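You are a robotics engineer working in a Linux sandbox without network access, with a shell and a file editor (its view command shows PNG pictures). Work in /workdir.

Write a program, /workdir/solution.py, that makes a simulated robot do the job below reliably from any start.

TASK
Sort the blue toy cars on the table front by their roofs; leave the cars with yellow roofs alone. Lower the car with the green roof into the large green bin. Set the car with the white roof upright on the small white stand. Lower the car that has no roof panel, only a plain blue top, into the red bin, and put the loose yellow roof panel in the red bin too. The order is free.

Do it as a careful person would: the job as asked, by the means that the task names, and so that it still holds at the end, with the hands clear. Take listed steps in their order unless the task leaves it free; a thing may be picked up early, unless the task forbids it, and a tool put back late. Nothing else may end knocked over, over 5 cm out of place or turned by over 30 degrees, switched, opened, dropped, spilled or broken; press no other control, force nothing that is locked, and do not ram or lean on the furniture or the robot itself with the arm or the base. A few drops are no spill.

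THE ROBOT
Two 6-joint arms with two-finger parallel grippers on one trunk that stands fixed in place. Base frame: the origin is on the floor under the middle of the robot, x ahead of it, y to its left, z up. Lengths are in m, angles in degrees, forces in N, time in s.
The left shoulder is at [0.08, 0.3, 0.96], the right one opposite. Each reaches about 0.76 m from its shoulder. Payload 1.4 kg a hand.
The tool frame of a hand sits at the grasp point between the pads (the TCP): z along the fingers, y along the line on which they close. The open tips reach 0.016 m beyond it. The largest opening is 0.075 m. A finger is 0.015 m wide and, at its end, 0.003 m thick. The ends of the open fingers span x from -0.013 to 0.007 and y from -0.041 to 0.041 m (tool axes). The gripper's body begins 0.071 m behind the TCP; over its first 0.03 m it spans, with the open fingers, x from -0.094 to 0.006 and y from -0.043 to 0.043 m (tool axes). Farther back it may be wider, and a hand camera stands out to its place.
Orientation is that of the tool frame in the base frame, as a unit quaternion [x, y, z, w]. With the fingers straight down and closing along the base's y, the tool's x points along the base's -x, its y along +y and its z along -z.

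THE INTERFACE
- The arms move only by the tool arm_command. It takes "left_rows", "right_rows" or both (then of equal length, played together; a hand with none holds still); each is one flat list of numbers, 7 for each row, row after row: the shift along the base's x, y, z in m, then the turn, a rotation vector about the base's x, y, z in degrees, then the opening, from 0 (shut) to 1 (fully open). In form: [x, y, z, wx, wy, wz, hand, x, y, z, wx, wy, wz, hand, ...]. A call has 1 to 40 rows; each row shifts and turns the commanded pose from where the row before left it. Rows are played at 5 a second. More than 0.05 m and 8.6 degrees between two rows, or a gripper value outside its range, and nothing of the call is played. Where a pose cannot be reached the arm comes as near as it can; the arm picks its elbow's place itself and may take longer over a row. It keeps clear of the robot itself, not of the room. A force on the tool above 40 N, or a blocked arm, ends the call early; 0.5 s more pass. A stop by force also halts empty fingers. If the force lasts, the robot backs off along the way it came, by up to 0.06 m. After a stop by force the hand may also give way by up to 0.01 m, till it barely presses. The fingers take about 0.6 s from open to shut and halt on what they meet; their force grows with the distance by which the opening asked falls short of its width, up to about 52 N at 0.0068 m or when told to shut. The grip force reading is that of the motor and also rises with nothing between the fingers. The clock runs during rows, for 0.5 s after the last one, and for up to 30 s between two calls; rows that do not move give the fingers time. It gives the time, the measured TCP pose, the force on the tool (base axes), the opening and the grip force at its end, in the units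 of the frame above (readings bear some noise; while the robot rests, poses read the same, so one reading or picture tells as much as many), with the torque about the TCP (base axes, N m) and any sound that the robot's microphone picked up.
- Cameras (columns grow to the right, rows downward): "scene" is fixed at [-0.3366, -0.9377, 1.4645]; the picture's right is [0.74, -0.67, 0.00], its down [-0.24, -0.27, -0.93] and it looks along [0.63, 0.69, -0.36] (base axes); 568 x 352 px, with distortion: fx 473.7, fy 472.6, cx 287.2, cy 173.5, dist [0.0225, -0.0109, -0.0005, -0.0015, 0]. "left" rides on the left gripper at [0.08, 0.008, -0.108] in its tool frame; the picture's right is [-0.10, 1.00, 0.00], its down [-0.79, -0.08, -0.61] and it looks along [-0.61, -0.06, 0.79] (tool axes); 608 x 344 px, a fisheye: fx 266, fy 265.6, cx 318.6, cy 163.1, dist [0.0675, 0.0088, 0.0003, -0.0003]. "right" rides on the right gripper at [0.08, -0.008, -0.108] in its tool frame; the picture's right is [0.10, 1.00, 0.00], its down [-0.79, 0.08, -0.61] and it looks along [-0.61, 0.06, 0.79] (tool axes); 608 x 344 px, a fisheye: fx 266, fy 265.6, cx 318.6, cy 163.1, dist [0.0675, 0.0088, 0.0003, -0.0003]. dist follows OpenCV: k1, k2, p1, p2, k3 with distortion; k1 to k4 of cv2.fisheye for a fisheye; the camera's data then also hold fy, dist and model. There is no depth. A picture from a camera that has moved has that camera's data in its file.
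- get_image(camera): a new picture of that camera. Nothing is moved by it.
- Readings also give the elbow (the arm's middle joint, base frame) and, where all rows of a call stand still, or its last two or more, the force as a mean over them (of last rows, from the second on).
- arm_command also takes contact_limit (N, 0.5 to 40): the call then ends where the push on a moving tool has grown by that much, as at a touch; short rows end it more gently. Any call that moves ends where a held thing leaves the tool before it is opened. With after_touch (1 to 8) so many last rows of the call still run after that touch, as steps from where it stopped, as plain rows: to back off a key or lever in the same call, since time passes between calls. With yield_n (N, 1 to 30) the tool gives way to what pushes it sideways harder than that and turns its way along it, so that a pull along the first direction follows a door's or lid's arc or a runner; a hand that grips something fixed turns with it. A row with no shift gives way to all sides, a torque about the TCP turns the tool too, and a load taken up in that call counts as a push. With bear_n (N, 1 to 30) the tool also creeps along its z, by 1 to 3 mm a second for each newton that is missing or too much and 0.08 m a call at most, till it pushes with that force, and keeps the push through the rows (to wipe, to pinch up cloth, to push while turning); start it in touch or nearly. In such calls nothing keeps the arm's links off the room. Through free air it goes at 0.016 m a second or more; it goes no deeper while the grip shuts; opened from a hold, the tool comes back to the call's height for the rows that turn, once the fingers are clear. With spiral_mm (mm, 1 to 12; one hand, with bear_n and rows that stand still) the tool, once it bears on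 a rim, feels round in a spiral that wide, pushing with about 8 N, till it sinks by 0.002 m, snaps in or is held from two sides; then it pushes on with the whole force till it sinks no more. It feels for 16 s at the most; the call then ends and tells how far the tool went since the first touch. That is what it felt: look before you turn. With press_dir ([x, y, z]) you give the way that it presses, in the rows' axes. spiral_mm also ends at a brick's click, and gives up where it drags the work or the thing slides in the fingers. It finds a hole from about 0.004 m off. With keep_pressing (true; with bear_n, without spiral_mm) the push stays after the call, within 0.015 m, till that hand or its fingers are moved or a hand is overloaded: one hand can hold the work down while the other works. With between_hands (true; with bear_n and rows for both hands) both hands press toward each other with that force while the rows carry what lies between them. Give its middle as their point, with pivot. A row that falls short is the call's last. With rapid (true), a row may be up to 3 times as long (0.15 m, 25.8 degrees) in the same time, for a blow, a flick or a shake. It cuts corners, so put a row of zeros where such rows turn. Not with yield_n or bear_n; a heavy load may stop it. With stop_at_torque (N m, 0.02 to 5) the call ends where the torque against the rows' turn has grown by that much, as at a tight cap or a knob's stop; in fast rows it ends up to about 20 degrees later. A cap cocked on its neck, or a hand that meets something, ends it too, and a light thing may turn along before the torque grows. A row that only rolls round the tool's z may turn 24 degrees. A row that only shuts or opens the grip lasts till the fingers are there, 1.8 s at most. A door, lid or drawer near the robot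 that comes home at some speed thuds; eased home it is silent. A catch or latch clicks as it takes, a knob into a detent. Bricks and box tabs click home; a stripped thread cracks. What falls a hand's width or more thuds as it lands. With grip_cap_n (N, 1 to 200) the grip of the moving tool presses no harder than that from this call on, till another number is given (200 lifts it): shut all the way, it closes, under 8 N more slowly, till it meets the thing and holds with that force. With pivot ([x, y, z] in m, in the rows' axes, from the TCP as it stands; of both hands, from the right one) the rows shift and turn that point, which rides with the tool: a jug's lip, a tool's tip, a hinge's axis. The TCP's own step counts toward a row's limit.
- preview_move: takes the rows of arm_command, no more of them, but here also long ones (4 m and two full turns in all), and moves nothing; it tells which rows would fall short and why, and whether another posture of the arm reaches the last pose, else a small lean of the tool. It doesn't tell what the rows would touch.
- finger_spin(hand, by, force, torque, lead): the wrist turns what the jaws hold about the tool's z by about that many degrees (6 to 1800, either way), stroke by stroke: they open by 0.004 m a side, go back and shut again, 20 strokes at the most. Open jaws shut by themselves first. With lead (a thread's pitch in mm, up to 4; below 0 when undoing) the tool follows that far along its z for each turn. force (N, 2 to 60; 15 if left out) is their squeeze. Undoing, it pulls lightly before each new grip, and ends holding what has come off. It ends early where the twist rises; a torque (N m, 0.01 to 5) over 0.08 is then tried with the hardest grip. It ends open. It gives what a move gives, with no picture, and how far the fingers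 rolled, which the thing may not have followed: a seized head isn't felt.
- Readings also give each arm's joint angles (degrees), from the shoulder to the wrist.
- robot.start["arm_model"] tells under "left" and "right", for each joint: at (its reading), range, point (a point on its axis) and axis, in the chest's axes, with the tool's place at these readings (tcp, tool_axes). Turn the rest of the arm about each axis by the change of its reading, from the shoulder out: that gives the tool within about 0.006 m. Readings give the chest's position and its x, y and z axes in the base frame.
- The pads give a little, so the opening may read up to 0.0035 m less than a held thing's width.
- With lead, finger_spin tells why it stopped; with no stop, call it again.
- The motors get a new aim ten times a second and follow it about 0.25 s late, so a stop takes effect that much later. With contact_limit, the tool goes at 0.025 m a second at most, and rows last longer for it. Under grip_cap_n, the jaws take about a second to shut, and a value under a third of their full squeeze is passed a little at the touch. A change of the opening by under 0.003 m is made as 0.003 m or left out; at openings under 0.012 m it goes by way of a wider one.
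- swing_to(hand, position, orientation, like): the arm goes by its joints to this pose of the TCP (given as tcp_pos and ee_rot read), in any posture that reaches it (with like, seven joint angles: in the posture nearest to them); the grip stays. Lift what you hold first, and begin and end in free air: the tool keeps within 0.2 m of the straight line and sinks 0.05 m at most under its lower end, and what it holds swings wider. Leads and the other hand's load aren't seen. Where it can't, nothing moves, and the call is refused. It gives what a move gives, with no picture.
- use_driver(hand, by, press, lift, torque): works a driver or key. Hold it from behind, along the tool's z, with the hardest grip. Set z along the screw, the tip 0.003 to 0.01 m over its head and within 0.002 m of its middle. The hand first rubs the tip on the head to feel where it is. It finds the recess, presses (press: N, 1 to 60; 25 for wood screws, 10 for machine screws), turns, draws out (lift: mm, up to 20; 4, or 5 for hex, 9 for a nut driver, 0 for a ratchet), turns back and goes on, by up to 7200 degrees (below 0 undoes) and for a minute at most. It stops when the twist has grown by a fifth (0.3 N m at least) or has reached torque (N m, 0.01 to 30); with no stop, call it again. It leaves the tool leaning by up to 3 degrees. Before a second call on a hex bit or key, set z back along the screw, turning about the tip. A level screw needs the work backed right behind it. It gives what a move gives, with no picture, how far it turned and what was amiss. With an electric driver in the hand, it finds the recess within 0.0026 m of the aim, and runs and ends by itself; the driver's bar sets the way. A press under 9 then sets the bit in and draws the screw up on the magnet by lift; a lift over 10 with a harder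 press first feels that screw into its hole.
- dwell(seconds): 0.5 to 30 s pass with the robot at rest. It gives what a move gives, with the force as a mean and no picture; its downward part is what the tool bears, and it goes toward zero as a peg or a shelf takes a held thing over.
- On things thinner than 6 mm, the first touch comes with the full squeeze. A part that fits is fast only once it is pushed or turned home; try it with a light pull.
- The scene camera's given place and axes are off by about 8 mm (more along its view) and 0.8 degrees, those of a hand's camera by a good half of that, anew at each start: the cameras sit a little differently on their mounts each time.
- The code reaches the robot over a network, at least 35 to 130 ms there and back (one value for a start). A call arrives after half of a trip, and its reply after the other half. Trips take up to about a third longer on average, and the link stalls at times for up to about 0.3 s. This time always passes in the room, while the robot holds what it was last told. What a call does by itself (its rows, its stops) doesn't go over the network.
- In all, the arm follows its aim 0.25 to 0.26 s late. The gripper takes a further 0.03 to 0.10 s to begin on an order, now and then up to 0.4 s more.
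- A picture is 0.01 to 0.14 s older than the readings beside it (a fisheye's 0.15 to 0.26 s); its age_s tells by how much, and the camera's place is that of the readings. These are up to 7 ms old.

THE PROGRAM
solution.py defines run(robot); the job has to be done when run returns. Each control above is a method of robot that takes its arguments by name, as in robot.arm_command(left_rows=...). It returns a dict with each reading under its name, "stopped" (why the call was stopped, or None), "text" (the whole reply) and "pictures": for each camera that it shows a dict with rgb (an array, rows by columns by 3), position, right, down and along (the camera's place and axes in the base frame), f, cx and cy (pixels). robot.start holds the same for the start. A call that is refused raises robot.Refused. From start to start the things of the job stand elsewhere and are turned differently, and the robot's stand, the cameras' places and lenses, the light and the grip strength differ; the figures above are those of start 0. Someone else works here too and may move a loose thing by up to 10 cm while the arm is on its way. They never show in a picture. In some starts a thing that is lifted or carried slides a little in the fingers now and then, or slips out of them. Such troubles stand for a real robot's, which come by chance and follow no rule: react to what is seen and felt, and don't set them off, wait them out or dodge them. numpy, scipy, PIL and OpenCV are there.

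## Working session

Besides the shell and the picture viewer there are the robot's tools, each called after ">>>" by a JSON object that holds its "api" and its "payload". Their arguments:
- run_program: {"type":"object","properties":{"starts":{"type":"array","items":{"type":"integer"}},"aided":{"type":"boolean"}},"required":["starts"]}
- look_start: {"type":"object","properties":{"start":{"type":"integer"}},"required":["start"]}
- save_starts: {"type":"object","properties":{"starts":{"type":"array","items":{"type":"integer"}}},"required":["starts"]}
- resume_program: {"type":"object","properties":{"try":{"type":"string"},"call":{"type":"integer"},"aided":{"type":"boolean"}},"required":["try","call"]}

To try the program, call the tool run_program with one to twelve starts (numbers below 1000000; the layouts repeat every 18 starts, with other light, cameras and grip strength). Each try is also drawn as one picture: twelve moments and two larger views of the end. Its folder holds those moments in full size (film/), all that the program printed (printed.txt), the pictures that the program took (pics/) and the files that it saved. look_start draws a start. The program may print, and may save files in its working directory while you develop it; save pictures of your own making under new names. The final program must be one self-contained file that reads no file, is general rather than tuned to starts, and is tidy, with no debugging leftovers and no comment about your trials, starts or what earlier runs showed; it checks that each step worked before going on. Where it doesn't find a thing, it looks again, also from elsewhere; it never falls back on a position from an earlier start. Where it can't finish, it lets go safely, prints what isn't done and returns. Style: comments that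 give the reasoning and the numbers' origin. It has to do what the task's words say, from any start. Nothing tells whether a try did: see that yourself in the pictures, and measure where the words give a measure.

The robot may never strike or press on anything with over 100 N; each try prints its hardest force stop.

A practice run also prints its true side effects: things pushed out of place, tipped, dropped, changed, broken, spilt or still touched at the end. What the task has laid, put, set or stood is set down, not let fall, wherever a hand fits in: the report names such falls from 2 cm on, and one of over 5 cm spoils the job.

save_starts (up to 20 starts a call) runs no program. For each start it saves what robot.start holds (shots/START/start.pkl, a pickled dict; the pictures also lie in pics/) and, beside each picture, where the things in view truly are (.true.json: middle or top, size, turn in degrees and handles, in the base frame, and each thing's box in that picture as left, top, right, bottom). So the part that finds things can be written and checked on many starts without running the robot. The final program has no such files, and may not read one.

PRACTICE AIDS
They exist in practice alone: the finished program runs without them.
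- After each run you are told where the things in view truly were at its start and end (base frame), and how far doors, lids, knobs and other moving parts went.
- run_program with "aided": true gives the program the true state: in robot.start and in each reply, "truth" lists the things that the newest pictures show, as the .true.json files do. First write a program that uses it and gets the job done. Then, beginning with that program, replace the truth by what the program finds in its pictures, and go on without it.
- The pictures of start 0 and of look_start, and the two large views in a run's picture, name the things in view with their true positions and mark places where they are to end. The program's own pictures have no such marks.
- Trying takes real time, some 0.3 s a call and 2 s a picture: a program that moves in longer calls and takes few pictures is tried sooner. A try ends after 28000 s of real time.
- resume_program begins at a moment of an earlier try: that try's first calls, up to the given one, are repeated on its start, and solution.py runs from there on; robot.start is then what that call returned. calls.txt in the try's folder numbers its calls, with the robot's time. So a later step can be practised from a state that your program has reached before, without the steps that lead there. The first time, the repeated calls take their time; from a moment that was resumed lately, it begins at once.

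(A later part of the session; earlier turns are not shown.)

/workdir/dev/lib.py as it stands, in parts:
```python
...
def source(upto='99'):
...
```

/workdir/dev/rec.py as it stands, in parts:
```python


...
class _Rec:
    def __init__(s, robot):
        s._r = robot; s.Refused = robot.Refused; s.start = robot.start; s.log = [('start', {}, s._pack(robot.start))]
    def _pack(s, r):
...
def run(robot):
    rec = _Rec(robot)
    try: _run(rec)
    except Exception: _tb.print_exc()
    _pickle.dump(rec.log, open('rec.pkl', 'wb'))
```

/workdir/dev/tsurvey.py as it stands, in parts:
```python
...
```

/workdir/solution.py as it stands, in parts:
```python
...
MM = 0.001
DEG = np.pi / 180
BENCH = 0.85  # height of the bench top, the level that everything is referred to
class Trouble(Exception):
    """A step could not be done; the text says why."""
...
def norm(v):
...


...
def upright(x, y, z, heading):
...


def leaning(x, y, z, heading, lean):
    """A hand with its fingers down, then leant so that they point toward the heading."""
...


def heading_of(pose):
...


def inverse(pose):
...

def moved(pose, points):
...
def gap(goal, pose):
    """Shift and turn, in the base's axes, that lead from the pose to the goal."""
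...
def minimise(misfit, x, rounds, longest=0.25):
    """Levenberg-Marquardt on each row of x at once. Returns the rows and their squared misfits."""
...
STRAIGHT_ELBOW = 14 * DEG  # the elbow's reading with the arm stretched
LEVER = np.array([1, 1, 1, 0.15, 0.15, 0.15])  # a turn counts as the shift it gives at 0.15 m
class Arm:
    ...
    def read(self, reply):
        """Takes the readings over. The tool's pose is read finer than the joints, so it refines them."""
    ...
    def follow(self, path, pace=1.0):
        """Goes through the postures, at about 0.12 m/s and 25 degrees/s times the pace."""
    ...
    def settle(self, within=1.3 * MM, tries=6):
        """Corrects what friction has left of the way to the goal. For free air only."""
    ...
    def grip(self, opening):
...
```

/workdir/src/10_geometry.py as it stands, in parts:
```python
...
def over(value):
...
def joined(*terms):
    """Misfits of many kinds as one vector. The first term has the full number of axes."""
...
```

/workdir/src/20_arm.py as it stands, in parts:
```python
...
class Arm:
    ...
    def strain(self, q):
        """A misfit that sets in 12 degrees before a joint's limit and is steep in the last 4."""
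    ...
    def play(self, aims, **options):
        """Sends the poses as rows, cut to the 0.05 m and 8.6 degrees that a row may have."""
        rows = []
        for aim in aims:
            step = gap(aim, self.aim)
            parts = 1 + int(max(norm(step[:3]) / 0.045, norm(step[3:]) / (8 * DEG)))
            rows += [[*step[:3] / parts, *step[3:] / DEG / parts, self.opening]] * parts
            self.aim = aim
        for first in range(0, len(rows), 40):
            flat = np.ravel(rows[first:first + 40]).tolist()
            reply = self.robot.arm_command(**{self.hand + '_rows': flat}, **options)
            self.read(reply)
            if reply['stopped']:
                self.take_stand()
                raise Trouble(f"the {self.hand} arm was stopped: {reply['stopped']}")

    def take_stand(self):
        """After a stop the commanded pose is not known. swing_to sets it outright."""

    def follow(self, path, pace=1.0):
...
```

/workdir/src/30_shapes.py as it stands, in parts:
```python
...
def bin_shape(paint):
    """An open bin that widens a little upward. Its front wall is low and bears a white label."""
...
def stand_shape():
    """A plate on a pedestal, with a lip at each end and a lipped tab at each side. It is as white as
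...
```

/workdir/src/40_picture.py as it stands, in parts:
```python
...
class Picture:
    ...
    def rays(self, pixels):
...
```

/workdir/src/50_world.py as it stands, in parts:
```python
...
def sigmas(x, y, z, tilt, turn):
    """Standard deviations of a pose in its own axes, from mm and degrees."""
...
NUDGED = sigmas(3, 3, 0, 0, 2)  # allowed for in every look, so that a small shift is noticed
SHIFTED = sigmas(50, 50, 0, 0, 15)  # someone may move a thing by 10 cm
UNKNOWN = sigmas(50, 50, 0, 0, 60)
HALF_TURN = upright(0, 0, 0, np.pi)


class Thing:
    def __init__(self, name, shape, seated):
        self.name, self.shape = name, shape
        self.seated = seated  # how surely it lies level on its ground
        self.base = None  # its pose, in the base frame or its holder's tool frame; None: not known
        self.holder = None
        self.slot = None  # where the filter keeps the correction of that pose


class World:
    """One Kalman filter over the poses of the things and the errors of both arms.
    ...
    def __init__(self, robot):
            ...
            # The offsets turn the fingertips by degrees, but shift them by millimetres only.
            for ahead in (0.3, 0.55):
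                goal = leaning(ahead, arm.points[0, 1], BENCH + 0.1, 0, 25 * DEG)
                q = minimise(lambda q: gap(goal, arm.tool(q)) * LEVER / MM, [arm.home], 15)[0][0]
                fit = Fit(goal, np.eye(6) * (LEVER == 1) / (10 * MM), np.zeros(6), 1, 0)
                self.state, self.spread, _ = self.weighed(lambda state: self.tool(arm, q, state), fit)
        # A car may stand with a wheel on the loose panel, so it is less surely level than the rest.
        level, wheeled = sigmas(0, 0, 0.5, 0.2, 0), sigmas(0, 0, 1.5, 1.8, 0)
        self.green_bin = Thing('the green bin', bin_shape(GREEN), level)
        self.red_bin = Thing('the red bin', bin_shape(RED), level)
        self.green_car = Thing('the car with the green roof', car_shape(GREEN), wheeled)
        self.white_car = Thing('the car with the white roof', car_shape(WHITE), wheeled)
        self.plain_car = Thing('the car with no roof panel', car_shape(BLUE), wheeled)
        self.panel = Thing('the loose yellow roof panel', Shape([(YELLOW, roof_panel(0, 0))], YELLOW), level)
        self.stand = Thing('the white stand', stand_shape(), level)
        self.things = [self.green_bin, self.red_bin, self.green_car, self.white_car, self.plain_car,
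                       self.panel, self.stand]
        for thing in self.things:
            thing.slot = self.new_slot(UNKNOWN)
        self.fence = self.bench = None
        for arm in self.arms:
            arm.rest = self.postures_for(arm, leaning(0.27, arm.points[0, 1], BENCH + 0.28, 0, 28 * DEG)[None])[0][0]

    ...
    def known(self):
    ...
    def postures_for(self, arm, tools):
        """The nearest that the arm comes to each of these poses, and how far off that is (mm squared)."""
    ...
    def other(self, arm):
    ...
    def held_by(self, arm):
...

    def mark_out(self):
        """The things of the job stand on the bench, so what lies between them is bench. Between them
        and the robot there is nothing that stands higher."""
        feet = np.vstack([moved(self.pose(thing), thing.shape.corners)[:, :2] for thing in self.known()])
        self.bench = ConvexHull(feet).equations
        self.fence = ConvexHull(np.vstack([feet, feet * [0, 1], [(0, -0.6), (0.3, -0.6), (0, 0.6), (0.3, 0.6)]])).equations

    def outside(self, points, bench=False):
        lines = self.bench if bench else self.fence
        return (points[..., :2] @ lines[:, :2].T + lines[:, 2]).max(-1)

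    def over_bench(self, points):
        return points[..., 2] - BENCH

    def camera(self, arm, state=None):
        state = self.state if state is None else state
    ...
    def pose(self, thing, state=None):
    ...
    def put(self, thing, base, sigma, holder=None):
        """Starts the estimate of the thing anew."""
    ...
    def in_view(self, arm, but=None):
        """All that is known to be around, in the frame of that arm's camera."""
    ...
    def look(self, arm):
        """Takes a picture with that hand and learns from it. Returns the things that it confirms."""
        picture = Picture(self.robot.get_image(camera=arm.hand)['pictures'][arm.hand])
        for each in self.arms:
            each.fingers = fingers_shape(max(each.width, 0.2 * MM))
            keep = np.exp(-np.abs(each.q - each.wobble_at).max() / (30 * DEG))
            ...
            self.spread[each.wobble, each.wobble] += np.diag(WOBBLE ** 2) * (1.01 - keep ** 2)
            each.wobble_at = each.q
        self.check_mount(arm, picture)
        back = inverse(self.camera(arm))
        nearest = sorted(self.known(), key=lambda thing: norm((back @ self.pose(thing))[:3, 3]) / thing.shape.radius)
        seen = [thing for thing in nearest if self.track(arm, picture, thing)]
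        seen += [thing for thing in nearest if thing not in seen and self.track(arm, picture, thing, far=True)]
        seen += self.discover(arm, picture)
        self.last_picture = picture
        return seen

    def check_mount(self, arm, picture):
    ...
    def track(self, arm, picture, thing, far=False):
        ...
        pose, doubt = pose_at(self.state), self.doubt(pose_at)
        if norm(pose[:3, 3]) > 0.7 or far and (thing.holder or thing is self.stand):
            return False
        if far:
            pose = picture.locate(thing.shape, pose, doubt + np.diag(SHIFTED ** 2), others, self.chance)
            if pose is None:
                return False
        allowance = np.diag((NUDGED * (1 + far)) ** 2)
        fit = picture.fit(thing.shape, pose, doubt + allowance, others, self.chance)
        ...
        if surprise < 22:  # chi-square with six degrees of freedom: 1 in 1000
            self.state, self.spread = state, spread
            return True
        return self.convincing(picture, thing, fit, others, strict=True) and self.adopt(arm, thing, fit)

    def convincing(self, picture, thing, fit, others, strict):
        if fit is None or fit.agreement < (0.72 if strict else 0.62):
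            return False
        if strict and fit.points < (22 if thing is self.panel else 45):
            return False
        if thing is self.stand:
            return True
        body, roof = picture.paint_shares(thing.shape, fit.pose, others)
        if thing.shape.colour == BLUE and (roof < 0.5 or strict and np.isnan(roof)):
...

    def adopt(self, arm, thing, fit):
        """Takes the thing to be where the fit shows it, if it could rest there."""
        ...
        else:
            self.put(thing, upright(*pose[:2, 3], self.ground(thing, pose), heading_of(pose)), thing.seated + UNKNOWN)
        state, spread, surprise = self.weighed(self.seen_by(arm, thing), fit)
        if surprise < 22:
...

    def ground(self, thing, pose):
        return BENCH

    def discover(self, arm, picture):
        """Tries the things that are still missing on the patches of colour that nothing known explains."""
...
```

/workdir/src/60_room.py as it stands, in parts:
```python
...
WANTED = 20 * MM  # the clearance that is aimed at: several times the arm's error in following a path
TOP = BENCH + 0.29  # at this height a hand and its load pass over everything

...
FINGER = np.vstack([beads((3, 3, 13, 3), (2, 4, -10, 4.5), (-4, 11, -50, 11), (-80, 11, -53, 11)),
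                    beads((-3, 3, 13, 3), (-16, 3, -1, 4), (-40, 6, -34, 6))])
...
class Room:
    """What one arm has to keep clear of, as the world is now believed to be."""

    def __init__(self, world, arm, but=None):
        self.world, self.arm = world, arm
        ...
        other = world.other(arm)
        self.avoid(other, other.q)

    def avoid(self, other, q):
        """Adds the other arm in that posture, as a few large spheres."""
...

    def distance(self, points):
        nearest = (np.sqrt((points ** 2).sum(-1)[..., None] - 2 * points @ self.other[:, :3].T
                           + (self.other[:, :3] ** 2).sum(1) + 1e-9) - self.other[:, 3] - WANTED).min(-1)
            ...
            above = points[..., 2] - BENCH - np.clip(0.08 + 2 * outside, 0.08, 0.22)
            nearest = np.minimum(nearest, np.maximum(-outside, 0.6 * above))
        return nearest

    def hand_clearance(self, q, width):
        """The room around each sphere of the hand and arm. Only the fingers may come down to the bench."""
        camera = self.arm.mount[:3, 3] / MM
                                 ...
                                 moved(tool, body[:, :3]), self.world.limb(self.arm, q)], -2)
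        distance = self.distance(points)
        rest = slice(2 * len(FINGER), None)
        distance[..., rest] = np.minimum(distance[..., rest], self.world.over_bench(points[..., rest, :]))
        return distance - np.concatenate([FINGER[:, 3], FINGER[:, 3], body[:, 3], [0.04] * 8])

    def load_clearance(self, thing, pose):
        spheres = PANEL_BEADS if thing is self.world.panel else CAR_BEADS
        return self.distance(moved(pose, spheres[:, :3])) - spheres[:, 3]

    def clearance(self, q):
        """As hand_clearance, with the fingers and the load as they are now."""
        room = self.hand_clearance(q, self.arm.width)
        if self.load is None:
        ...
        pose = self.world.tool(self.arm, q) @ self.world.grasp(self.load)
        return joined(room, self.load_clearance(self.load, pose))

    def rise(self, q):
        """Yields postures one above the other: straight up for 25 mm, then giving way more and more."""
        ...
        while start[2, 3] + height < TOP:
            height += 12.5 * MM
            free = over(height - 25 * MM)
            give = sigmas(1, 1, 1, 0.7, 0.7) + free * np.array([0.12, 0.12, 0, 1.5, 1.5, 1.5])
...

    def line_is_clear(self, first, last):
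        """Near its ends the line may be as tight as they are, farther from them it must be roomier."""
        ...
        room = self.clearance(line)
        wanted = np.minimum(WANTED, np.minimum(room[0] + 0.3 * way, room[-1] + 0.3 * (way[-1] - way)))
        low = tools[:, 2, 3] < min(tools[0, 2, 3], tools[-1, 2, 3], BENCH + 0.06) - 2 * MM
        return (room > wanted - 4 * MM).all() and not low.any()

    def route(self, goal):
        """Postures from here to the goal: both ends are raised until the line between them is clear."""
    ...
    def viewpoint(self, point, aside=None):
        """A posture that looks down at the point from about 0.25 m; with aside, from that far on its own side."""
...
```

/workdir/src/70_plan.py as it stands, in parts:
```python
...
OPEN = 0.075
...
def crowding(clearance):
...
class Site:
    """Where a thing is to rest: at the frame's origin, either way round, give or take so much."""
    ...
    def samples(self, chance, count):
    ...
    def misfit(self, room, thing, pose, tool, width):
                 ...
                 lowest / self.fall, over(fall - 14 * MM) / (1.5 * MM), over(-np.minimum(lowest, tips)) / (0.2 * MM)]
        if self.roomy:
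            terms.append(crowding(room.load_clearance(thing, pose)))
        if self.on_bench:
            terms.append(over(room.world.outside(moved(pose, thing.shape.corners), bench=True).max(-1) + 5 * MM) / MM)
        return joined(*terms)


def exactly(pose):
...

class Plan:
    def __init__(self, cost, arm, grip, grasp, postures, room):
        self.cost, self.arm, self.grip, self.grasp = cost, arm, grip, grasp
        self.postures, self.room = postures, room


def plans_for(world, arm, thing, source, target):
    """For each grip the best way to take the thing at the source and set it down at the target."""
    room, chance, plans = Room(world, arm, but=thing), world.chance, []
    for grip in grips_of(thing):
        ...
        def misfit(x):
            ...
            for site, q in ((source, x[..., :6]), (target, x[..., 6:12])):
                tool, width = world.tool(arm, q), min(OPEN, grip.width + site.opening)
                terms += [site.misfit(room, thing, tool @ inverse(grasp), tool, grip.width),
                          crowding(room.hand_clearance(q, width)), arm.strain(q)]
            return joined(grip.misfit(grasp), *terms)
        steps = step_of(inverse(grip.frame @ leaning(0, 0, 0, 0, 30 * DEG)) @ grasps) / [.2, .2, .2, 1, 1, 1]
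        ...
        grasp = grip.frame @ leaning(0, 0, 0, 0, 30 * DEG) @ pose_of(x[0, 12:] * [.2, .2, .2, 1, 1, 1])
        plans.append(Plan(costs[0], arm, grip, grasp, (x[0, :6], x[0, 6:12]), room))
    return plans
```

View /workdir/v/a4.png

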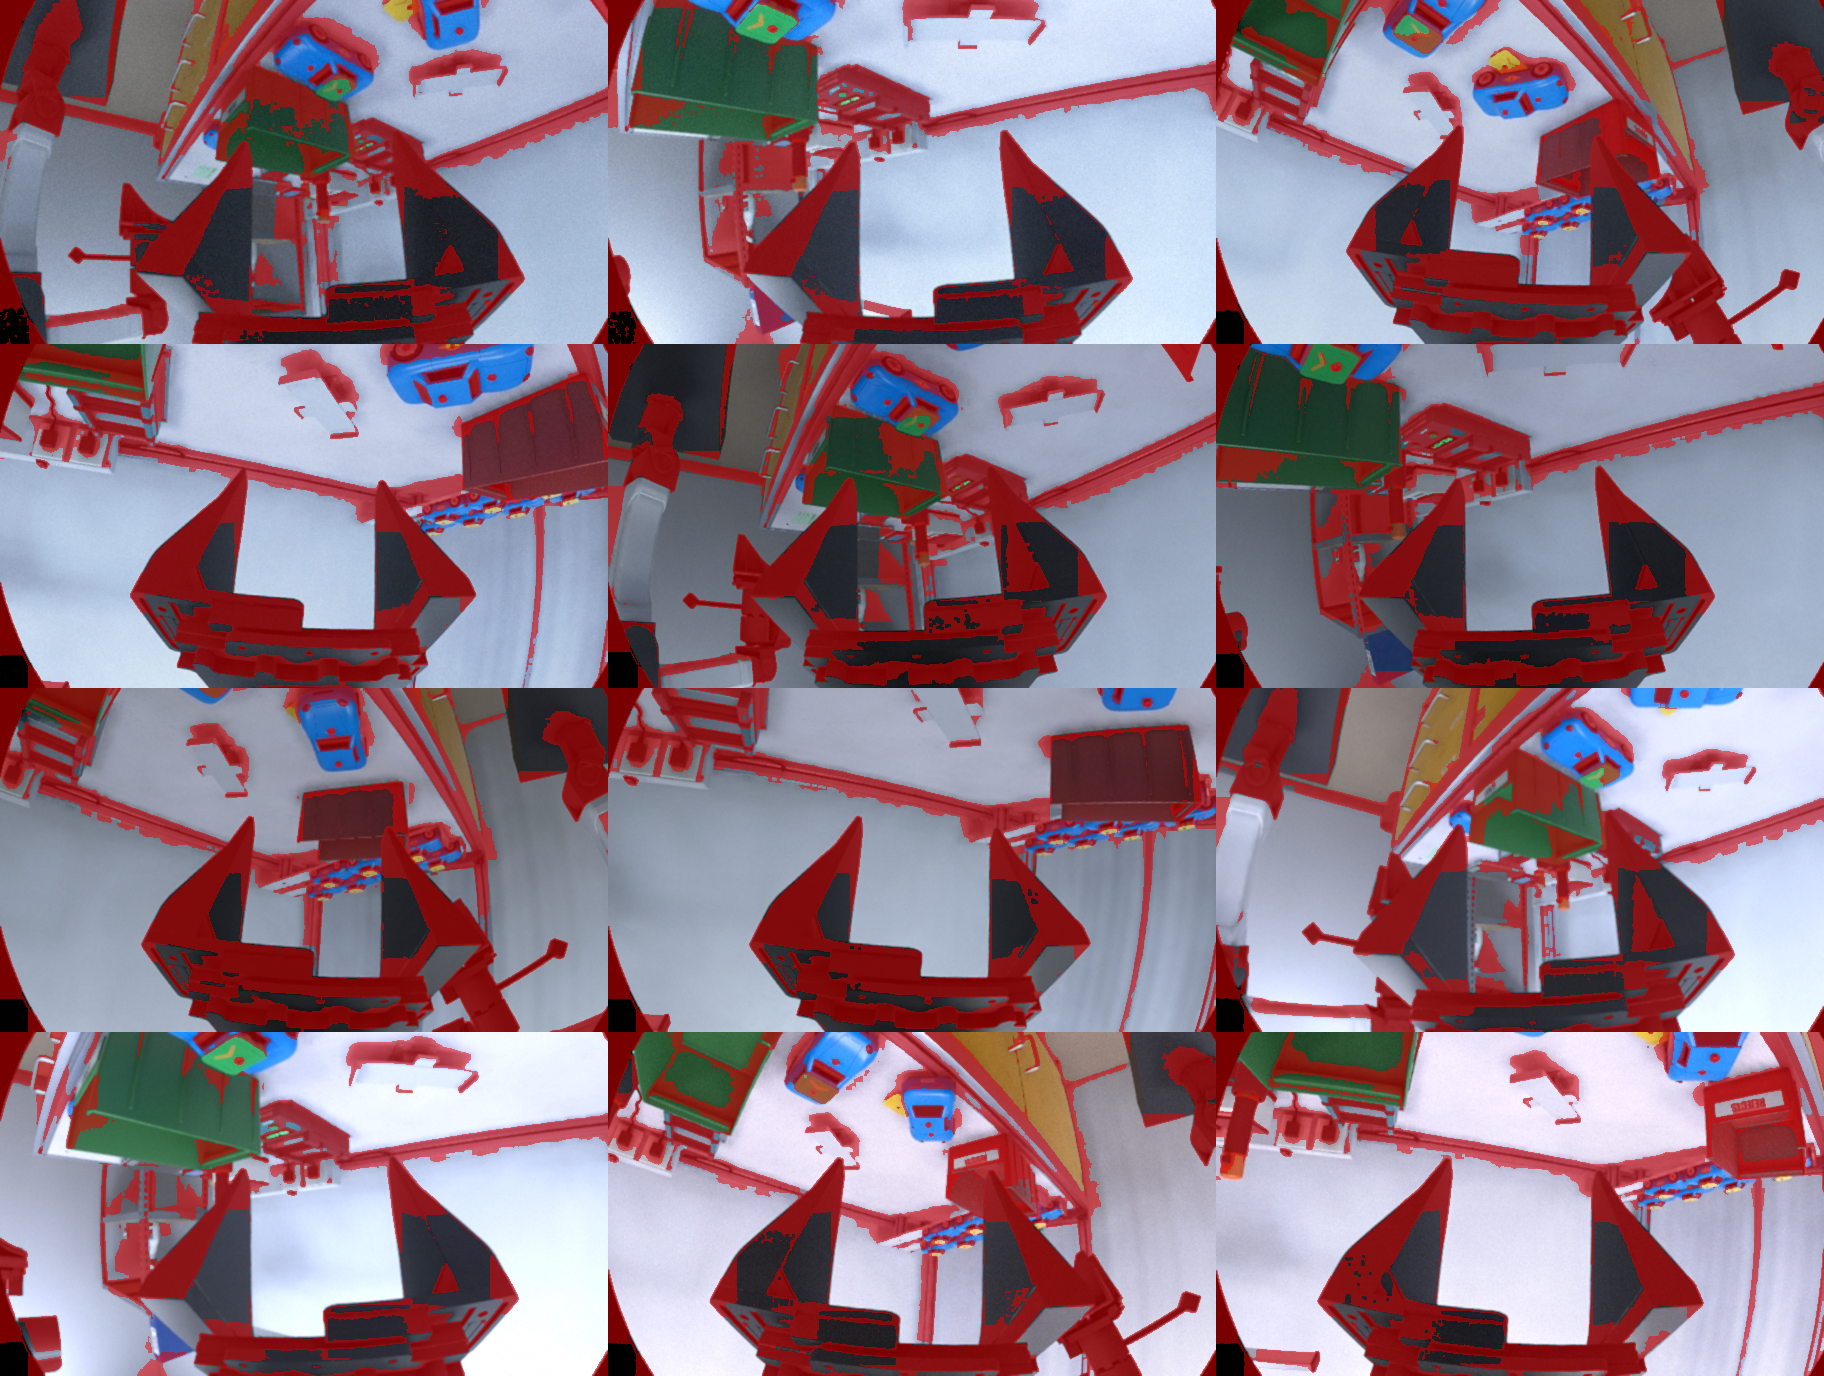

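```bash
cd /workdir; python - <<'EOF'
p='/workdir/src/50_world.py'; s=open(p).read()
s=s.replace('''        self.fence = self.bench = None
''','''        self.feet = np.zeros((0, 2))
        self.fence = self.bench = None
''')
a=s.index("    def mark_out(self):"); b=s.index("    def outside(self")
s=s[:a]+'''    def mark_out(self, thing):
        """The things of the job stand on the bench, so what lies between them is bench. Between them
        and the robot there is nothing that stands higher."""
        self.feet = np.vstack([self.feet, moved(self.pose(thing), thing.shape.corners)[:, :2]])
        self.bench = ConvexHull(self.feet).equations
        self.fence = ConvexHull(np.vstack([self.feet, [(-0.2, -0.7), (0.3, -0.7), (-0.2, 0.7), (0.3, 0.7)]])).equations

'''+s[b:]
s=s.replace('''    def over_bench(self, points):
        return points[..., 2] - BENCH

''','')
s=s.replace('''SHIFTED = sigmas(50, 50, 0, 0, 15)  # someone may move a thing by 10 cm
''','''SHIFTED = sigmas(50, 50, 0, 0, 15)  # someone may move a thing by 10 cm
SLID = sigmas(2.5, 2.5, 2.5, 3, 3)  # a held thing may slide in the fingers
''')
s=s.replace('''            each.wobble_at = each.q
        self.check_mount''','''            each.wobble_at = each.q
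        load = self.held_by(arm)
        if load:
            self.spread[load.slot, load.slot] += np.diag((SLID / 5) ** 2)
        self.check_mount''')
s=s.replace('''        seen += self.discover(arm, picture)
''','''        seen += self.discover(arm, picture)
        if self.stand.base is None and self.discover_stand(arm, picture):
            seen.append(self.stand)
''')
s=s.replace('''        if norm(pose[:3, 3]) > 0.7 or far and (thing.holder or thing is self.stand):
            return False
        if far:
''','''        if norm(pose[:3, 3]) > 0.7:
            return False
        if far and not thing.holder and thing is not self.stand:
''')
s=s.replace("        allowance = np.diag((NUDGED * (1 + far)) ** 2)","        allowance = np.diag(((SLID if thing.holder else NUDGED) * (1 + 1.5 * far)) ** 2)")
s=s.replace('''        if fit is None or fit.agreement < (0.72 if strict else 0.62):
            return False
        if strict and fit.points < (22 if thing is self.panel else 45):
            return False
        if thing is self.stand:
            return True
''','''        if fit and thing is self.stand:  # about half of its edges are lost in its own shadow
            return fit.agreement > 0.42 and fit.points >= (26 if strict else 14)
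        if fit is None or fit.agreement < (0.72 if strict else 0.62):
            return False
        if strict and fit.points < (22 if thing is self.panel else 45):
            return False
''')
s=s.replace('''            self.state, self.spread = state, spread
        else:
            thing.base, thing.holder''','''            self.state, self.spread = state, spread
            if not thing.holder and not self.support(thing, pose):
                self.mark_out(thing)
        else:
            thing.base, thing.holder''')
s=s.replace('''            self.put(thing, upright(*pose[:2, 3], self.ground(thing, pose), heading_of(pose)), thing.seated + UNKNOWN)
''','''            self.put(thing, self.at_rest(thing, pose), thing.seated + UNKNOWN)
''')
s=s.replace('''    def ground(self, thing, pose):
        return BENCH
''','''    def support(self, thing, pose):
        """The bin or the stand over which the thing is at that pose; None for the bench."""
        for under in (self.green_bin, self.red_bin, self.stand):
            if under.base is not None and not thing.floor:
                middle = moved(inverse(self.pose(under)) @ pose, thing.shape.middle[None])[0]
                if (np.abs(middle[:2]) < under.shape.high[:2]).all():
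                    return under
        return None

    def at_rest(self, thing, pose):
        under = self.support(thing, pose)
        return upright(*pose[:2, 3], BENCH + (under.floor if under else 0), heading_of(pose))
''')
s=s.replace('''    def __init__(self, name, shape, seated):
        self.name, self.shape = name, shape
''','''    def __init__(self, name, shape, seated, weight=0.0, floor=0.0):
        self.name, self.shape, self.weight = name, shape, weight
        self.floor = floor  # by so much it raises what is put in or on it
''')
s=s.replace("bin_shape(GREEN), level)","bin_shape(GREEN), level, floor=5 * MM)").replace("bin_shape(RED), level)","bin_shape(RED), level, floor=5 * MM)")
s=s.replace("stand_shape(), level)","stand_shape(), level, floor=31 * MM)").replace("), wheeled)","), wheeled, CAR_WEIGHT)")
s=s.replace("HALF_TURN = upright(0, 0, 0, np.pi)\n","CAR_WEIGHT = 2.1  # N, from the arm's sag\n")
s+='''
    def discover_stand(self, arm, picture):
        """The stand and its shadow make a grey island on the bench. Its outline is tried on each island."""
        dark, camera, others = picture.cues[DARK], self.camera(arm), self.in_view(arm)
        relief = dark - cv2.morphologyEx(cv2.GaussianBlur(dark, (0, 0), 1.5), cv2.MORPH_OPEN, np.ones((45, 45)))
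        fits = []
        for bridge in (15, 3):
            grey = cv2.morphologyEx((relief > 0.2).astype(np.uint8), cv2.MORPH_CLOSE, np.ones((bridge, bridge)))
            count, labels, stats, _ = cv2.connectedComponentsWithStats(grey)
            for number in range(1, count):
                ray = camera[:3, :3] @ picture.rays(stats[number, :2] + stats[number, 2:4] / 2)
                distance = (BENCH + 0.025 - camera[2, 3]) / min(ray[2], -1e-3)
                size = stats[number, 4] * (distance / picture.focal[0] / self.stand.shape.radius) ** 2
                if distance > 0.6 or not 0.25 < size < 2.5 or (picture.paint[labels == number] < WHITE).mean() > 0.1:
                    continue
                for turn in np.arange(0, 180, 15) * DEG:
                    guess = inverse(camera) @ upright(*(camera[:3, 3] + distance * ray)[:2], BENCH, turn)
                    spread = np.diag(sigmas(16, 16, 4, 0.5, 8) ** 2)
                    fit = picture.fit(self.stand.shape, guess, spread, others, self.chance)
                    if self.convincing(picture, self.stand, fit, others, strict=True):
                        fits.append(fit)
        return bool(fits) and self.adopt(arm, self.stand, max(fits, key=lambda fit: fit.agreement))
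'''
open(p,'w').write(s)

p='/workdir/src/60_room.py'; s=open(p).read()
s=s.replace('''    def distance(self, points):
        nearest = (np''','''    def distance(self, points, low):
        """From each point to the nearest obstacle. The bench does not count for the first (low) ones."""
        nearest = (np''')
s=s.replace('''            nearest = np.minimum(nearest, np.maximum(-outside, 0.6 * above))
        return nearest
''','''            nearest = np.minimum(nearest, np.maximum(-outside, 0.6 * above))
        nearest[..., low:] = np.minimum(nearest[..., low:], points[..., low:, 2] - BENCH)
        return nearest
''')
s=s.replace('''    def hand_clearance(self, q, width):
        """The room around each sphere of the hand and arm. Only the fingers may come down to the bench."""''','''    def hand_clearance(self, q, width, landing=True):
        """The room around each sphere of the hand and arm. In a landing the fingers may near the bench."""''')
s=s.replace('''        distance = self.distance(points)
        rest = slice(2 * len(FINGER), None)
        distance[..., rest] = np.minimum(distance[..., rest], self.world.over_bench(points[..., rest, :]))
        return distance - np''','''        return self.distance(points, 2 * len(FINGER) * landing) - np''')
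s=s.replace("def load_clearance(self, thing, pose):","def load_clearance(self, thing, pose, landing=True):")
s=s.replace("self.distance(moved(pose, spheres[:, :3])) -","self.distance(moved(pose, spheres[:, :3]), len(spheres) * landing) -")
s=s.replace("room = self.hand_clearance(q, self.arm.width)","room = self.hand_clearance(q, self.arm.width, landing=False)")
s=s.replace("self.load_clearance(self.load, pose))","self.load_clearance(self.load, pose, landing=False))")
s=s.replace('''        wanted = np.minimum(WANTED, np.minimum(room[0] + 0.3 * way, room[-1] + 0.3 * (way[-1] - way)))
        low = tools[:, 2, 3] < min(tools[0, 2, 3], tools[-1, 2, 3], BENCH + 0.06) - 2 * MM
        return (room > wanted - 4 * MM).all() and not low.any()
''','''        wanted = np.minimum(1.7 * WANTED, np.minimum(room[0] + 0.4 * way, room[-1] + 0.4 * (way[-1] - way)))
        return (room > wanted - 4 * MM).all()
''')
s=s.replace('''    def line_is_clear(''','''    def above(self, q, height):
        """The posture on the rise from q that is so much higher."""
        for _, q in zip(range(round(height / RUNG)), self.rise(q)):
            pass
        return q

    def line_is_clear(''')
s=s.replace("            height += 12.5 * MM\n","            height += RUNG\n").replace("TOP = BENCH","RUNG = 12.5 * MM\nTOP = BENCH")
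open(p,'w').write(s)

p='/workdir/src/70_plan.py'; s=open(p).read()
s=s.replace('''        if self.roomy:
            terms.append(crowding(room.load_clearance(thing, pose)))
        if self.on_bench:
            terms.append(over(room.world.outside(moved(pose, thing.shape.corners), bench=True).max(-1) + 5 * MM) / MM)
''','''        if self.roomy:
            clearance = room.load_clearance(thing, pose)
            terms.append(crowding(clearance))
        if self.on_bench:  # well away from the other things, so that the hand gets at them
            edge = room.world.outside(moved(pose, thing.shape.corners), bench=True).max(-1)
            terms += [over(edge + 15 * MM) / (2 * MM), over(0.07 - clearance) / 0.04]
''')
s=s.replace('''class Plan:
    def __init__(self, cost, arm, grip, grasp, postures, room):
        self.cost, self.arm, self.grip, self.grasp = cost, arm, grip, grasp
        self.postures, self.room = postures, room
''','''def site_in(world, home):
    """The stand's lips leave a car 3 mm each way. In a bin the fingers open no more than they must."""
    frame = world.pose(home) @ upright(0, 0, home.floor, 0)
    return Site(frame, 0.5, 0.7, 1.5, 0.5) if home is world.stand else Site(frame, 30, 1e4, 8, 2, opening=12 * MM)


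def site_on_bench(world, near=None):
    """Any free place among the things or, with near, about that pose."""
    if near is not None:
        return Site(near, 12, 8, 1.5, 0.5, on_bench=True)
    return Site(upright(*world.feet.mean(0), BENCH, 0), 120, 1e4, 0.5, 0.5, on_bench=True)


def posture_misfit(room, q, width):
    """Crowding, joints near their limits, and less than 15 mm of reach to spare for corrections."""
    spare = 0.516 * (1 - np.cos((q[..., 2] - STRAIGHT_ELBOW) / 2))  # upper arm and forearm are 0.516 m
    return joined(crowding(room.hand_clearance(q, min(OPEN, width))), room.arm.strain(q), over(15 * MM - spare) / (3 * MM))


class Plan:
    def __init__(self, cost, arm, grip, grasp, postures):
        self.cost, self.arm, self.grip, self.grasp, self.postures = cost, arm, grip, grasp, postures
''')
s=s.replace("room, chance, plans = Room(world, arm, but=thing), world.chance, []","room, chance, plans = Room(world, arm, but=None if source.on_bench else thing, alone=True), world.chance, []")
s=s.replace('''                tool, width = world.tool(arm, q), min(OPEN, grip.width + site.opening)
                terms += [site.misfit(room, thing, tool @ inverse(grasp), tool, grip.width),
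                          crowding(room.hand_clearance(q, width)), arm.strain(q)]
''','''                tool = world.tool(arm, q)
                terms += [site.misfit(room, thing, tool @ inverse(grasp), tool, grip.width),
                          posture_misfit(room, q, grip.width + site.opening)]
''')
s=s.replace("(x[0, :6], x[0, 6:12]), room))","(x[0, :6], x[0, 6:12])))")
s+='''

def best_plan(world, thing, source, target):
    plans = [plan for arm in world.arms for plan in plans_for(world, arm, thing, source, target)]
    return min(plans, key=lambda plan: plan.cost, default=Plan(np.inf, None, None, None, None))


def posture_to_take(world, thing, plan, seed):
    """The plan's grasp, fitted to where the thing is now believed to be. Also returns its cost."""
    room, back = Room(world, plan.arm, but=thing), inverse(world.pose(thing))

    def misfit(q):
        grasp = back @ world.tool(plan.arm, q)
        return joined(plan.grip.misfit(grasp), gap(grasp, plan.grasp) / sigmas(2, 2, 2, 0.7, 0.7),
                      posture_misfit(room, q, OPEN))
    postures, costs = minimise(misfit, [seed], 12)
    return postures[0], costs[0]


def posture_to_set_down(world, thing, site, seed=None):
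    """The same for a held thing and its site. Without a seed, postures all over the site are tried."""
    arm, grasp = thing.holder, world.grasp(thing)
    room = Room(world, arm)

    def misfit(q):
        tool = world.tool(arm, q)
        return joined(site.misfit(room, thing, tool @ grasp, tool, arm.width),
                      posture_misfit(room, q, arm.width + site.opening))
    seeds = world.postures_for(arm, site.samples(world.chance, 40) @ inverse(grasp))[0] if seed is None else [seed]
    postures, costs = minimise(misfit, seeds, 20)
    return postures[costs.argmin()], costs.min()
'''
open(p,'w').write(s)
p='/workdir/src/60_room.py'; s=open(p).read()
s=s.replace("def __init__(self, world, arm, but=None):","def __init__(self, world, arm, but=None, alone=False):")
s=s.replace("self.avoid(other, other.q)","self.avoid(other, other.rest if alone else other.q)")
open(p,'w').write(s)
EOF
cat > src/80_job.py <<'EOF'


# ---------------------------------------------------------------- the job

# The first looks of each hand: distance from its shoulder, height over the bench, heading (outward), lean.
SURVEY = [(0.22, 0.28, 20, 24), (0.26, 0.29, -15, 30), (0.36, 0.27, -45, 33), (0.48, 0.22, -28, 43)]
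TOO_COSTLY = 400  # a plan of this cost grazes something or drops its load by more than 4 cm
DETOUR = 30  # the cost that is put on setting a thing down on the way


class Moved(Trouble):
    """Something is no longer where it was when the plan was made."""


class Job:
    def __init__(self, robot):
        world = self.world = World(robot)
        # The panel goes in before the car, which would leave it no room on the bin's floor.
        self.homes = {world.green_car: world.green_bin, world.panel: world.red_bin,
                      world.plain_car: world.red_bin, world.white_car: world.stand}
        self.done = set()

    def go(self, arm, q, pace=1.0):
        arm.follow(Room(self.world, arm).route(q), pace)

    def survey(self):
        world = self.world
        for arm in world.arms:  # a hand may begin low among the things, so it first goes straight up
            height = world.tool(arm)[2, 3]
            arm.follow([q for q in Room(world, arm).rise(arm.q) if world.tool(arm, q)[2, 3] < BENCH + 0.2]
                       + [arm.rest])
        for arm in world.arms:
            side = np.sign(arm.points[0, 1])
            for reach, height, heading, lean in SURVEY:
                heading *= side * DEG
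                x, y = arm.points[0, :2] + reach * np.array([np.cos(heading), np.sin(heading)])
                arm.follow(world.postures_for(arm, leaning(x, y, BENCH + height, heading, lean * DEG)[None])[0], 1.5)
                world.look(arm)
            arm.follow([arm.rest], 1.5)

    def look_at(self, point, arm=None):
        arm = arm or self.world.arms[int(point[1] < 0)]
        self.make_way(self.world.other(arm))
        self.go(arm, Room(self.world, arm).viewpoint(point), 1.5)
        return self.world.look(arm)

    def make_way(self, arm):
        if np.abs(arm.q - arm.rest).max() > 3 * DEG:
            self.go(arm, arm.rest, 1.5)

    def find(self, thing, near=None):
        """Looks along the bench front until the thing shows, beginning near that point."""
        spots = np.array([(x, y, BENCH) for x in (0.45, 0.65) for y in np.arange(-0.45, 0.5, 0.15)])
        if near is not None:
            spots = np.vstack([near, spots[np.argsort(norm(spots - near))]])
        for spot in spots:
            if thing.base is None:
                self.look_at(spot)
        if thing.base is None:
            raise Trouble(f'{thing.name} was not found')

    def sort(self, thing):
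        """One attempt to bring the thing to its home."""
        world, home = self.world, self.homes[thing]
        self.find(home)
        if thing is world.panel:
            self.uncover_panel()
        self.find(thing)
        direct = best_plan(world, thing, exactly(world.pose(thing)), site_in(world, home))
        if direct.cost > DETOUR + 15:
            first, cost, place = self.detour(thing, home)
            if cost + DETOUR < min(direct.cost, TOO_COSTLY):
                self.move(thing, first, lambda: site_on_bench(world, place))
                direct = best_plan(world, thing, exactly(world.pose(thing)), site_in(world, home))
        self.move(thing, direct, lambda: site_in(world, home))
        if world.support(thing, world.pose(thing)) is not home:
            raise Trouble(f'{thing.name} did not stay where it was put')
        self.done.add(thing)

    def detour(self, thing, home):
        """A place on the bench from which the home is easy to reach: the plan to get there, the cost of
        both legs, and the place."""
        world = self.world
        second = best_plan(world, thing, site_on_bench(world), site_in(world, home))
        if second.arm is None:
            return second, np.inf, None
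        place = world.at_rest(thing, world.tool(second.arm, second.postures[0]) @ inverse(second.grasp))
        first = best_plan(world, thing, exactly(world.pose(thing)), site_on_bench(world, place))
        return first, first.cost + second.cost, place

    def uncover_panel(self):
        """The car with no roof may stand over the panel. Then it is set aside first."""
        world, car, panel = self.world, self.world.plain_car, self.world.panel
        if car in self.done or panel.base is not None and car.base is None:
            return
        self.find(car)
        if panel.base is not None:
            corners = moved(inverse(world.pose(car)) @ world.pose(panel), panel.shape.corners)
            if car.shape.distance(corners).min() > 15 * MM:
                return
        first, _, place = self.detour(car, world.red_bin)
        was = world.pose(car)[:3, 3]
        self.move(car, first, lambda: site_on_bench(world, place))
        self.find(panel, was)

    def move(self, thing, plan, site):
        """Carries the thing as planned. site() gives the place as it is believed to be at the time."""
        if plan.cost > TOO_COSTLY:
            raise Trouble(f'no safe way was found to move {thing.name}')
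        world, arm = self.world, plan.arm
        helper = world.other(arm)
        if site().on_bench:
            self.make_way(helper)
        else:  # the load hides its home from the hand's own camera, so the other hand watches
            self.make_way(arm)
            room = Room(world, helper)
            for q in np.linspace(*plan.postures, 4):
                room.avoid(arm, q)
                room.avoid(arm, Room(world, arm, alone=True).above(q, 0.15))
            self.go(helper, room.viewpoint(site().frame[:3, 3] + [0, 0, 0.03], aside=0.15), 1.5)
            world.look(helper)
        self.take(thing, plan)
        self.set_down(thing, site, plan.postures[1])

    def take(self, thing, plan):
        """Comes down in stages, with a look at each, shuts the fingers and lifts the thing a little."""
        world, arm, q = self.world, plan.arm, plan.postures[0]
        planned = world.pose(thing)
        arm.grip(1.0)
        for height in (0.1, 0.025, 0, 0, 0, 0):
            q, cost = posture_to_take(world, thing, plan, q)
            change = gap(world.pose(thing), planned)
            if cost > TOO_COSTLY or norm(change[:3]) > 0.025 or norm(change[3:]) > 12 * DEG:
                raise Moved(f'{thing.name} has moved')
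            self.go(arm, Room(world, arm).above(q, height), 1 if height > 0.05 else 0.6)
            if height < 0.05:
                arm.settle()
            if thing not in world.look(arm):
                self.lose(thing)
                raise Moved(f'{thing.name} is not where it was')
            off = gap(world.pose(thing) @ inverse(world.pose(thing)) @ world.tool(arm, posture_to_take(world, thing, plan, q)[0]), world.tool(arm))
            if height == 0 and norm(off[:2]) < 3 * MM and abs(off[2]) < 1.2 * MM and norm(off[3:]) < 3 * DEG:
                break
        else:
            if norm(off[:2]) > 6 * MM or abs(off[2]) > 3 * MM:
                raise Trouble(f'the hand did not get into place around {thing.name}')
        arm.grip(0.0)
        if abs(arm.width - plan.grip.width) > 6 * MM:
            arm.grip(1.0)
            raise Trouble(f'the fingers missed {thing.name}')
        world.put(thing, inverse(world.tool(arm)) @ world.pose(thing), SLID, arm)
        arm.weight, arm.weight_at = thing.weight, moved(thing.base, thing.shape.middle[None])[0]
        self.go(arm, Room(world, arm).above(arm.q, 0.025), 0.5)
        self.check_hold(thing)

    def lose(self, thing):
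        thing.last_seen = self.world.pose(thing)[:3, 3]
        thing.base = thing.holder = None

    def check_hold(self, thing):
        arm = thing.holder
        if thing not in self.world.look(arm) or arm.width < 0.02:
            raise Trouble(f'{thing.name} is not in the hand as it should be')

    def set_down(self, thing, site, q):
        """Lowers the held thing in stages, lets its support take the weight, opens and withdraws."""
        world, arm = self.world, thing.holder
        helper, nest = world.other(arm), not site().roomy
        for height in (0.05, 0.0125, 0.0125, 0.0125, 0.0125) if nest else (0.025,) if site().on_bench else (0.14, 0.025):
            q, cost = posture_to_set_down(world, thing, site(), q)
            if cost > TOO_COSTLY / 4:
                q, cost = min((q, cost), posture_to_set_down(world, thing, site()), key=lambda pair: pair[1])
            if cost > TOO_COSTLY:
                raise Trouble(f'{thing.name} cannot be set down as it is held')
            self.go(arm, Room(world, arm).above(q, height), 1 if height > 0.04 else 0.6)
            if height < 0.04:
                arm.settle()
            self.check_hold(thing)
            if not site().on_bench:
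                world.look(helper)
            q, cost = posture_to_set_down(world, thing, site(), q)
            off = gap(world.tool(arm, q), world.tool(arm))
            if nest and height < 0.04 and norm(off[:2]) < 1.5 * MM and abs(off[5]) < 1.5 * DEG:
                break
        # The thing goes down till it touches, and 2 mm more: the soft arm makes under 2 N of that.
        tool = world.tool(arm, q)
        lowest = moved(tool @ world.grasp(thing), thing.shape.corners)[:, 2].min() - thing.shape.low[2]
        tool[2, 3] -= lowest - site().frame[2, 3] + 2 * MM
        down = minimise(lambda x: joined(gap(tool, world.tool(arm, x)) * LEVER / MM, (x - q) / DEG), [q], 4)[0][0]
        arm.follow([down], 0.3)
        arm.weight = 0.0
        arm.follow([down])
        world.look(arm)
        arm.grip(min(1.0, (arm.width + site().opening) / OPEN))
        world.put(thing, world.at_rest(thing, world.pose(thing)), thing.seated + 1.5 * NUDGED)
        self.go(arm, Room(world, arm, but=thing).above(arm.q, 0.04), 0.5)
        seen = world.look(arm)
        if thing not in seen:
            seen = self.look_at(world.pose(thing)[:3, 3], arm)
        if thing not in seen:
            self.lose(thing)
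            raise Trouble(f'{thing.name} is not to be seen where it was put')

    def run(self):
        self.survey()
        for thing in self.homes:
            for _ in range(4):
                if thing not in self.done:
                    try:
                        self.sort(thing)
                    except Trouble as trouble:
                        print(trouble)
                        if any(t.holder for t in self.homes):
                            return
        for arm in self.world.arms:
            self.make_way(arm)


def run(robot):
    Job(robot).run()
EOF
cat > dev/trace.py <<'EOF'

# ---- development only: a trace of the main steps
def _short(w): return {w.green_bin:'gbin',w.red_bin:'rbin',w.green_car:'green',w.white_car:'white',w.plain_car:'plain',w.panel:'panel',w.stand:'stand'}
_LOG=[]
def _log(*a):
    _LOG.append(' '.join(str(x) for x in a)); open('trace.txt','w').write('\n'.join(_LOG)+'\n')
_look=World.look
def look(w,arm):
    seen=_look(w,arm); S=_short(w); n=len(w.robot.log)-1
    w.robot.beliefs.append((n,arm.hand,{S[t]:(w.pose(t),t.holder and t.holder.hand) for t in w.known()},w.camera(arm),[w.tool(a) for a in w.arms],[S[t] for t in seen],[a.width for a in w.arms]))
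    _log('  look#%d call %d'%(len(w.robot.beliefs)-1,n),arm.hand[0],'tcp',np.round(w.tool(arm)[:3,3],3),'w %.1f'%(arm.width/MM),*[S[t] for t in seen]); return seen
World.look=look
_best=best_plan
def best_plan(w,thing,a,b):
    p=_best(w,thing,a,b)
    if p.arm: L=inverse(p.grip.frame)@p.grasp; _log('plan',_short(w)[thing],p.arm.hand,'cost %.0f width %.0f lean %.0f'%(p.cost,p.grip.width/MM,np.arctan2(L[0,2],-L[2,2])/DEG),'bench'*a.on_bench,'->','bench'*b.on_bench)
    else: _log('plan',_short(w)[thing],None)
    return p
World.look=look
_ti=Trouble.__init__
def _tinit(s,*a): _ti(s,*a); _log('TROUBLE',*a)
Trouble.__init__=_tinit
for _n in('take','set_down'):
    def _wrap(f,n):
        def g(s,thing,*a,**k): _log(n.upper(),_short(s.world)[thing]); return f(s,thing,*a,**k)
        return g
    setattr(Job,_n,_wrap(getattr(Job,_n),_n))
EOF
sed -i "s/s._r = robot; s.Refused/s.beliefs = []; s._r = robot; s.Refused/; s/    _pickle.dump(rec.log, open('rec.pkl', 'wb'))/    _pickle.dump(rec.log, open('rec.pkl', 'wb')); _pickle.dump(rec.beliefs, open('beliefs.pkl', 'wb'))/" dev/rec.py
cat > build.sh <<'EOF'
#!/bin/sh
cd /workdir
if [ "$1" = final ]; then cat src/*.py > solution.py; else cat src/*.py dev/trace.py dev/rec.py > solution.py; fi
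python -m py_compile solution.py && wc -l solution.py
EOF
chmod +x build.sh; ./build.sh; export OMP_NUM_THREADS=1 OPENBLAS_NUM_THREADS=1; python dev/tsurvey.py q 011_start0 011_start6 011_start14 009_start1 009_start8
```

```text
1539 solution.py
011_start0 6s  gbin[-8 -9 0 -1d] rbin[0 -3 1 -0d] green[-2 -3 -1 -0d] white[-9 -7 -0 -1d] plain[-2 -5 0 -1d] stand[-6 -7 -0 -1d] 
     [ 1.2   0.59 -1.39  1.75  1.56 -0.04] [-0.91  0.83 -0.64  3.18  0.82  0.25]
011_start6 5s  gbin[15 7 0 1d] rbin[-1 13 0 2d] green[11 8 -0 1d] plain[6 11 0 1d] stand[4 15 -0 1d] 
     [-0.94  0.19 -0.3   0.95  1.16 -2.89] [ 0.47  1.91 -3.22  0.08 -1.3  -1.38]
011_start14 5s  gbin[2 1 1 -0d] rbin[-2 4 1 -0d] green[1 2 1 0d] white[3 1 0 -0d] plain[1 3 -0 1d] stand[-2 3 -1 -0d] 
     [-1.09  0.38 -0.72  1.94 -1.34  0.52] [ 0.58 -0.1  -0.13  0.54  1.85  2.6 ]
009_start1 5s  gbin[7 7 0 0d] rbin[1 9 1 -0d] green[5 8 1 1d] white[9 7 0 1d] plain[3 8 1 1d] stand[1 10 -1 0d] 
     [-0.32  0.12 -0.62  0.88  0.25 -5.05] [ 0.62 -0.   -0.48 -0.68 -0.21  0.95]
009_start8 5s  gbin[-6 -5 1 1d] rbin[-4 -1 1 1d] green[-5 -4 0 -0d] white[-3 -6 -0 0d] plain[-3 -2 -1 -0d] panel[-4 -3 1 -0d] stand[-6 -4 -1 -0d] 
     [ 0.68  0.09 -0.22  1.53  1.01 -1.75] [ 0.39  0.94 -0.8   3.02  1.49 -2.55]
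```

```bash
cd /workdir; python - <<'EOF'
p='/workdir/src/20_arm.py'; s=open(p).read()
s=s.replace('''                self.take_stand()
''','''                self.take_stand(reply)
''')
s=s.replace('''    def take_stand(self):
        """After a stop the commanded pose is not known. swing_to sets it outright."""
''','''    def take_stand(self, reply):
        """After a stop the commanded pose is only known to lie near the tool. swing_to sets it outright."""
        self.aim, self.goal, self.side, self.trim = self.reading, self.q, np.zeros(6), np.zeros(6)
        try:
            self.read(self.robot.swing_to(hand=self.hand, position=list(reply[self.hand + '_tcp_pos']),
                                          orientation=list(reply[self.hand + '_ee_rot']),
                                          like=list(reply[self.hand + '_joint angles'])))
        except self.robot.Refused:
            pass
''')
open(p,'w').write(s)
EOF
./build.sh
```

```text
1546 solution.py
```

>>> {"api": "run_program", "payload": {"starts": [0], "aided": true}}

```text
start 0: the program ran to its end; ended at 377 s after 213 calls; force stops 0; side effects: none; picture: runs/012_start0/film.png
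truly, at the start (base frame, m): toy car middle [0.475, -0.095, 0.885], turned -90.0 degrees; good parts bin middle [0.505, -0.25, 0.912], turned -90.0 degrees; toy car middle [0.475, -0.42, 0.885], turned -90.0 degrees; car stand top [0.687, 0.042, 0.888], turned -35.0 degrees; toy car middle [0.508, 0.109, 0.885], turned -114.0 degrees; reject bin middle [0.487, 0.335, 0.912], turned -81.0 degrees; car roof middle [0.492, 0.057, 0.853], turned -91.0 degrees; front left wheel middle [0.426, -0.457, 0.867], turned to 0.0 degrees (shut 0.0, open 360.0); car roof middle [0.492, -0.42, 0.911], turned -90.0 degrees; front left wheel middle [0.448, 0.096, 0.867], turned to 40.8 degrees (shut 0.0, open 360.0); rear left wheel middle [0.526, -0.457, 0.867], turned to 0.0 degrees (shut 0.0, open 360.0); front left wheel middle [0.473, 0.575, 0.878], turned to 0.1 degrees (shut 0.0, open 360.0); rear left wheel middle [0.539, 0.054, 0.867], turned to 12.1 degrees (shut 0.0, open 360.0); car roof middle [0.532, 0.611, 0.933], turned -90.0 degrees; toy car middle [0.519, 0.612, 0.904], turned -90.0 degrees; rear left wheel middle [0.572, 0.574, 0.894], turned to 0.1 degrees (shut 0.0, open 360.0)
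truly, at the end (base frame, m): toy car middle [0.502, -0.255, 0.889], turned -96.0 degrees; good parts bin middle [0.505, -0.25, 0.912], turned -90.0 degrees; toy car middle [0.475, -0.42, 0.885], turned -90.0 degrees; car stand top [0.687, 0.042, 0.888], turned -35.0 degrees; toy car middle [0.511, 0.101, 0.885], turned -115.0 degrees; reject bin middle [0.487, 0.335, 0.912], turned -81.0 degrees; car roof middle [0.492, 0.057, 0.853], turned -91.0 degrees; front right wheel middle [0.426, -0.383, 0.867], turned to 0.0 degrees (shut 0.0, open 360.0); front left wheel middle [0.45, -0.286, 0.871], turned to 11.9 degrees (shut 0.0, open 360.0); car roof middle [0.492, -0.42, 0.911], turned -90.0 degrees; car roof middle [0.52, -0.257, 0.915], turned -96.0 degrees; front left wheel middle [0.426, -0.457, 0.867], turned to 0.0 degrees (shut 0.0, open 360.0); bonnet screw middle [0.481, 0.115, 0.893], turned -115.0 degrees; front right wheel middle [0.482, 0.155, 0.867], turned to 4.9 degrees (shut 0.0, open 360.0); rear right wheel middle [0.526, -0.383, 0.867], turned to 0.0 degrees (shut 0.0, open 360.0); front left wheel middle [0.451, 0.089, 0.867], turned to 21.9 degrees (shut 0.0, open 360.0)
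truly, parts that move: front left wheel turns from 0 (shut) to 360 (open) degrees: 0 at the start, 0 to 0 on the way, 0 at the end; front left wheel turns from 0 (shut) to 360 (open) degrees: 40.8 at the start, 40.6 to 40.8 on the way, 40.6 at the end; rear left wheel turns from 0 (shut) to 360 (open) degrees: 0 at the start, 0 to 0 on the way, 0 at the end; front left wheel turns from 0 (shut) to 360 (open) degrees: 0.1 at the start, 0.1 to 0.1 on the way, 0.1 at the end; rear left wheel turns from 0 (shut) to 360 (open) degrees: 12.1 at the start, 12.1 to 12.1 on the way, 12.1 at the end; rear left wheel turns from 0 (shut) to 360 (open) degrees: 0.1 at the start, 0.1 to 0.1 on the way, 0.1 at the end; front left wheel turns from 0 (shut) to 360 (open) degrees: 0 at the start, 0 to 0 on the way, 0 at the end; front right wheel turns from 0 (shut) to 360 (open) degrees: 0 at the start, 0 to 26.8 on the way, 4.9 at the end
the fingers missed the car with no roof panel
the fingers missed the car with no roof panel
the fingers missed the car with no roof panel
the car with no roof panel is not where it was
the fingers missed the car with no roof panel
the fingers missed the car with no roof panel
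the fingers missed the car with no roof panel
the fingers missed the car with no roof panel
the car with the white roof is not where it was
the car with the white roof is not where it was
the car with the white roof is not where it was
the car with the white roof is not where it was
```

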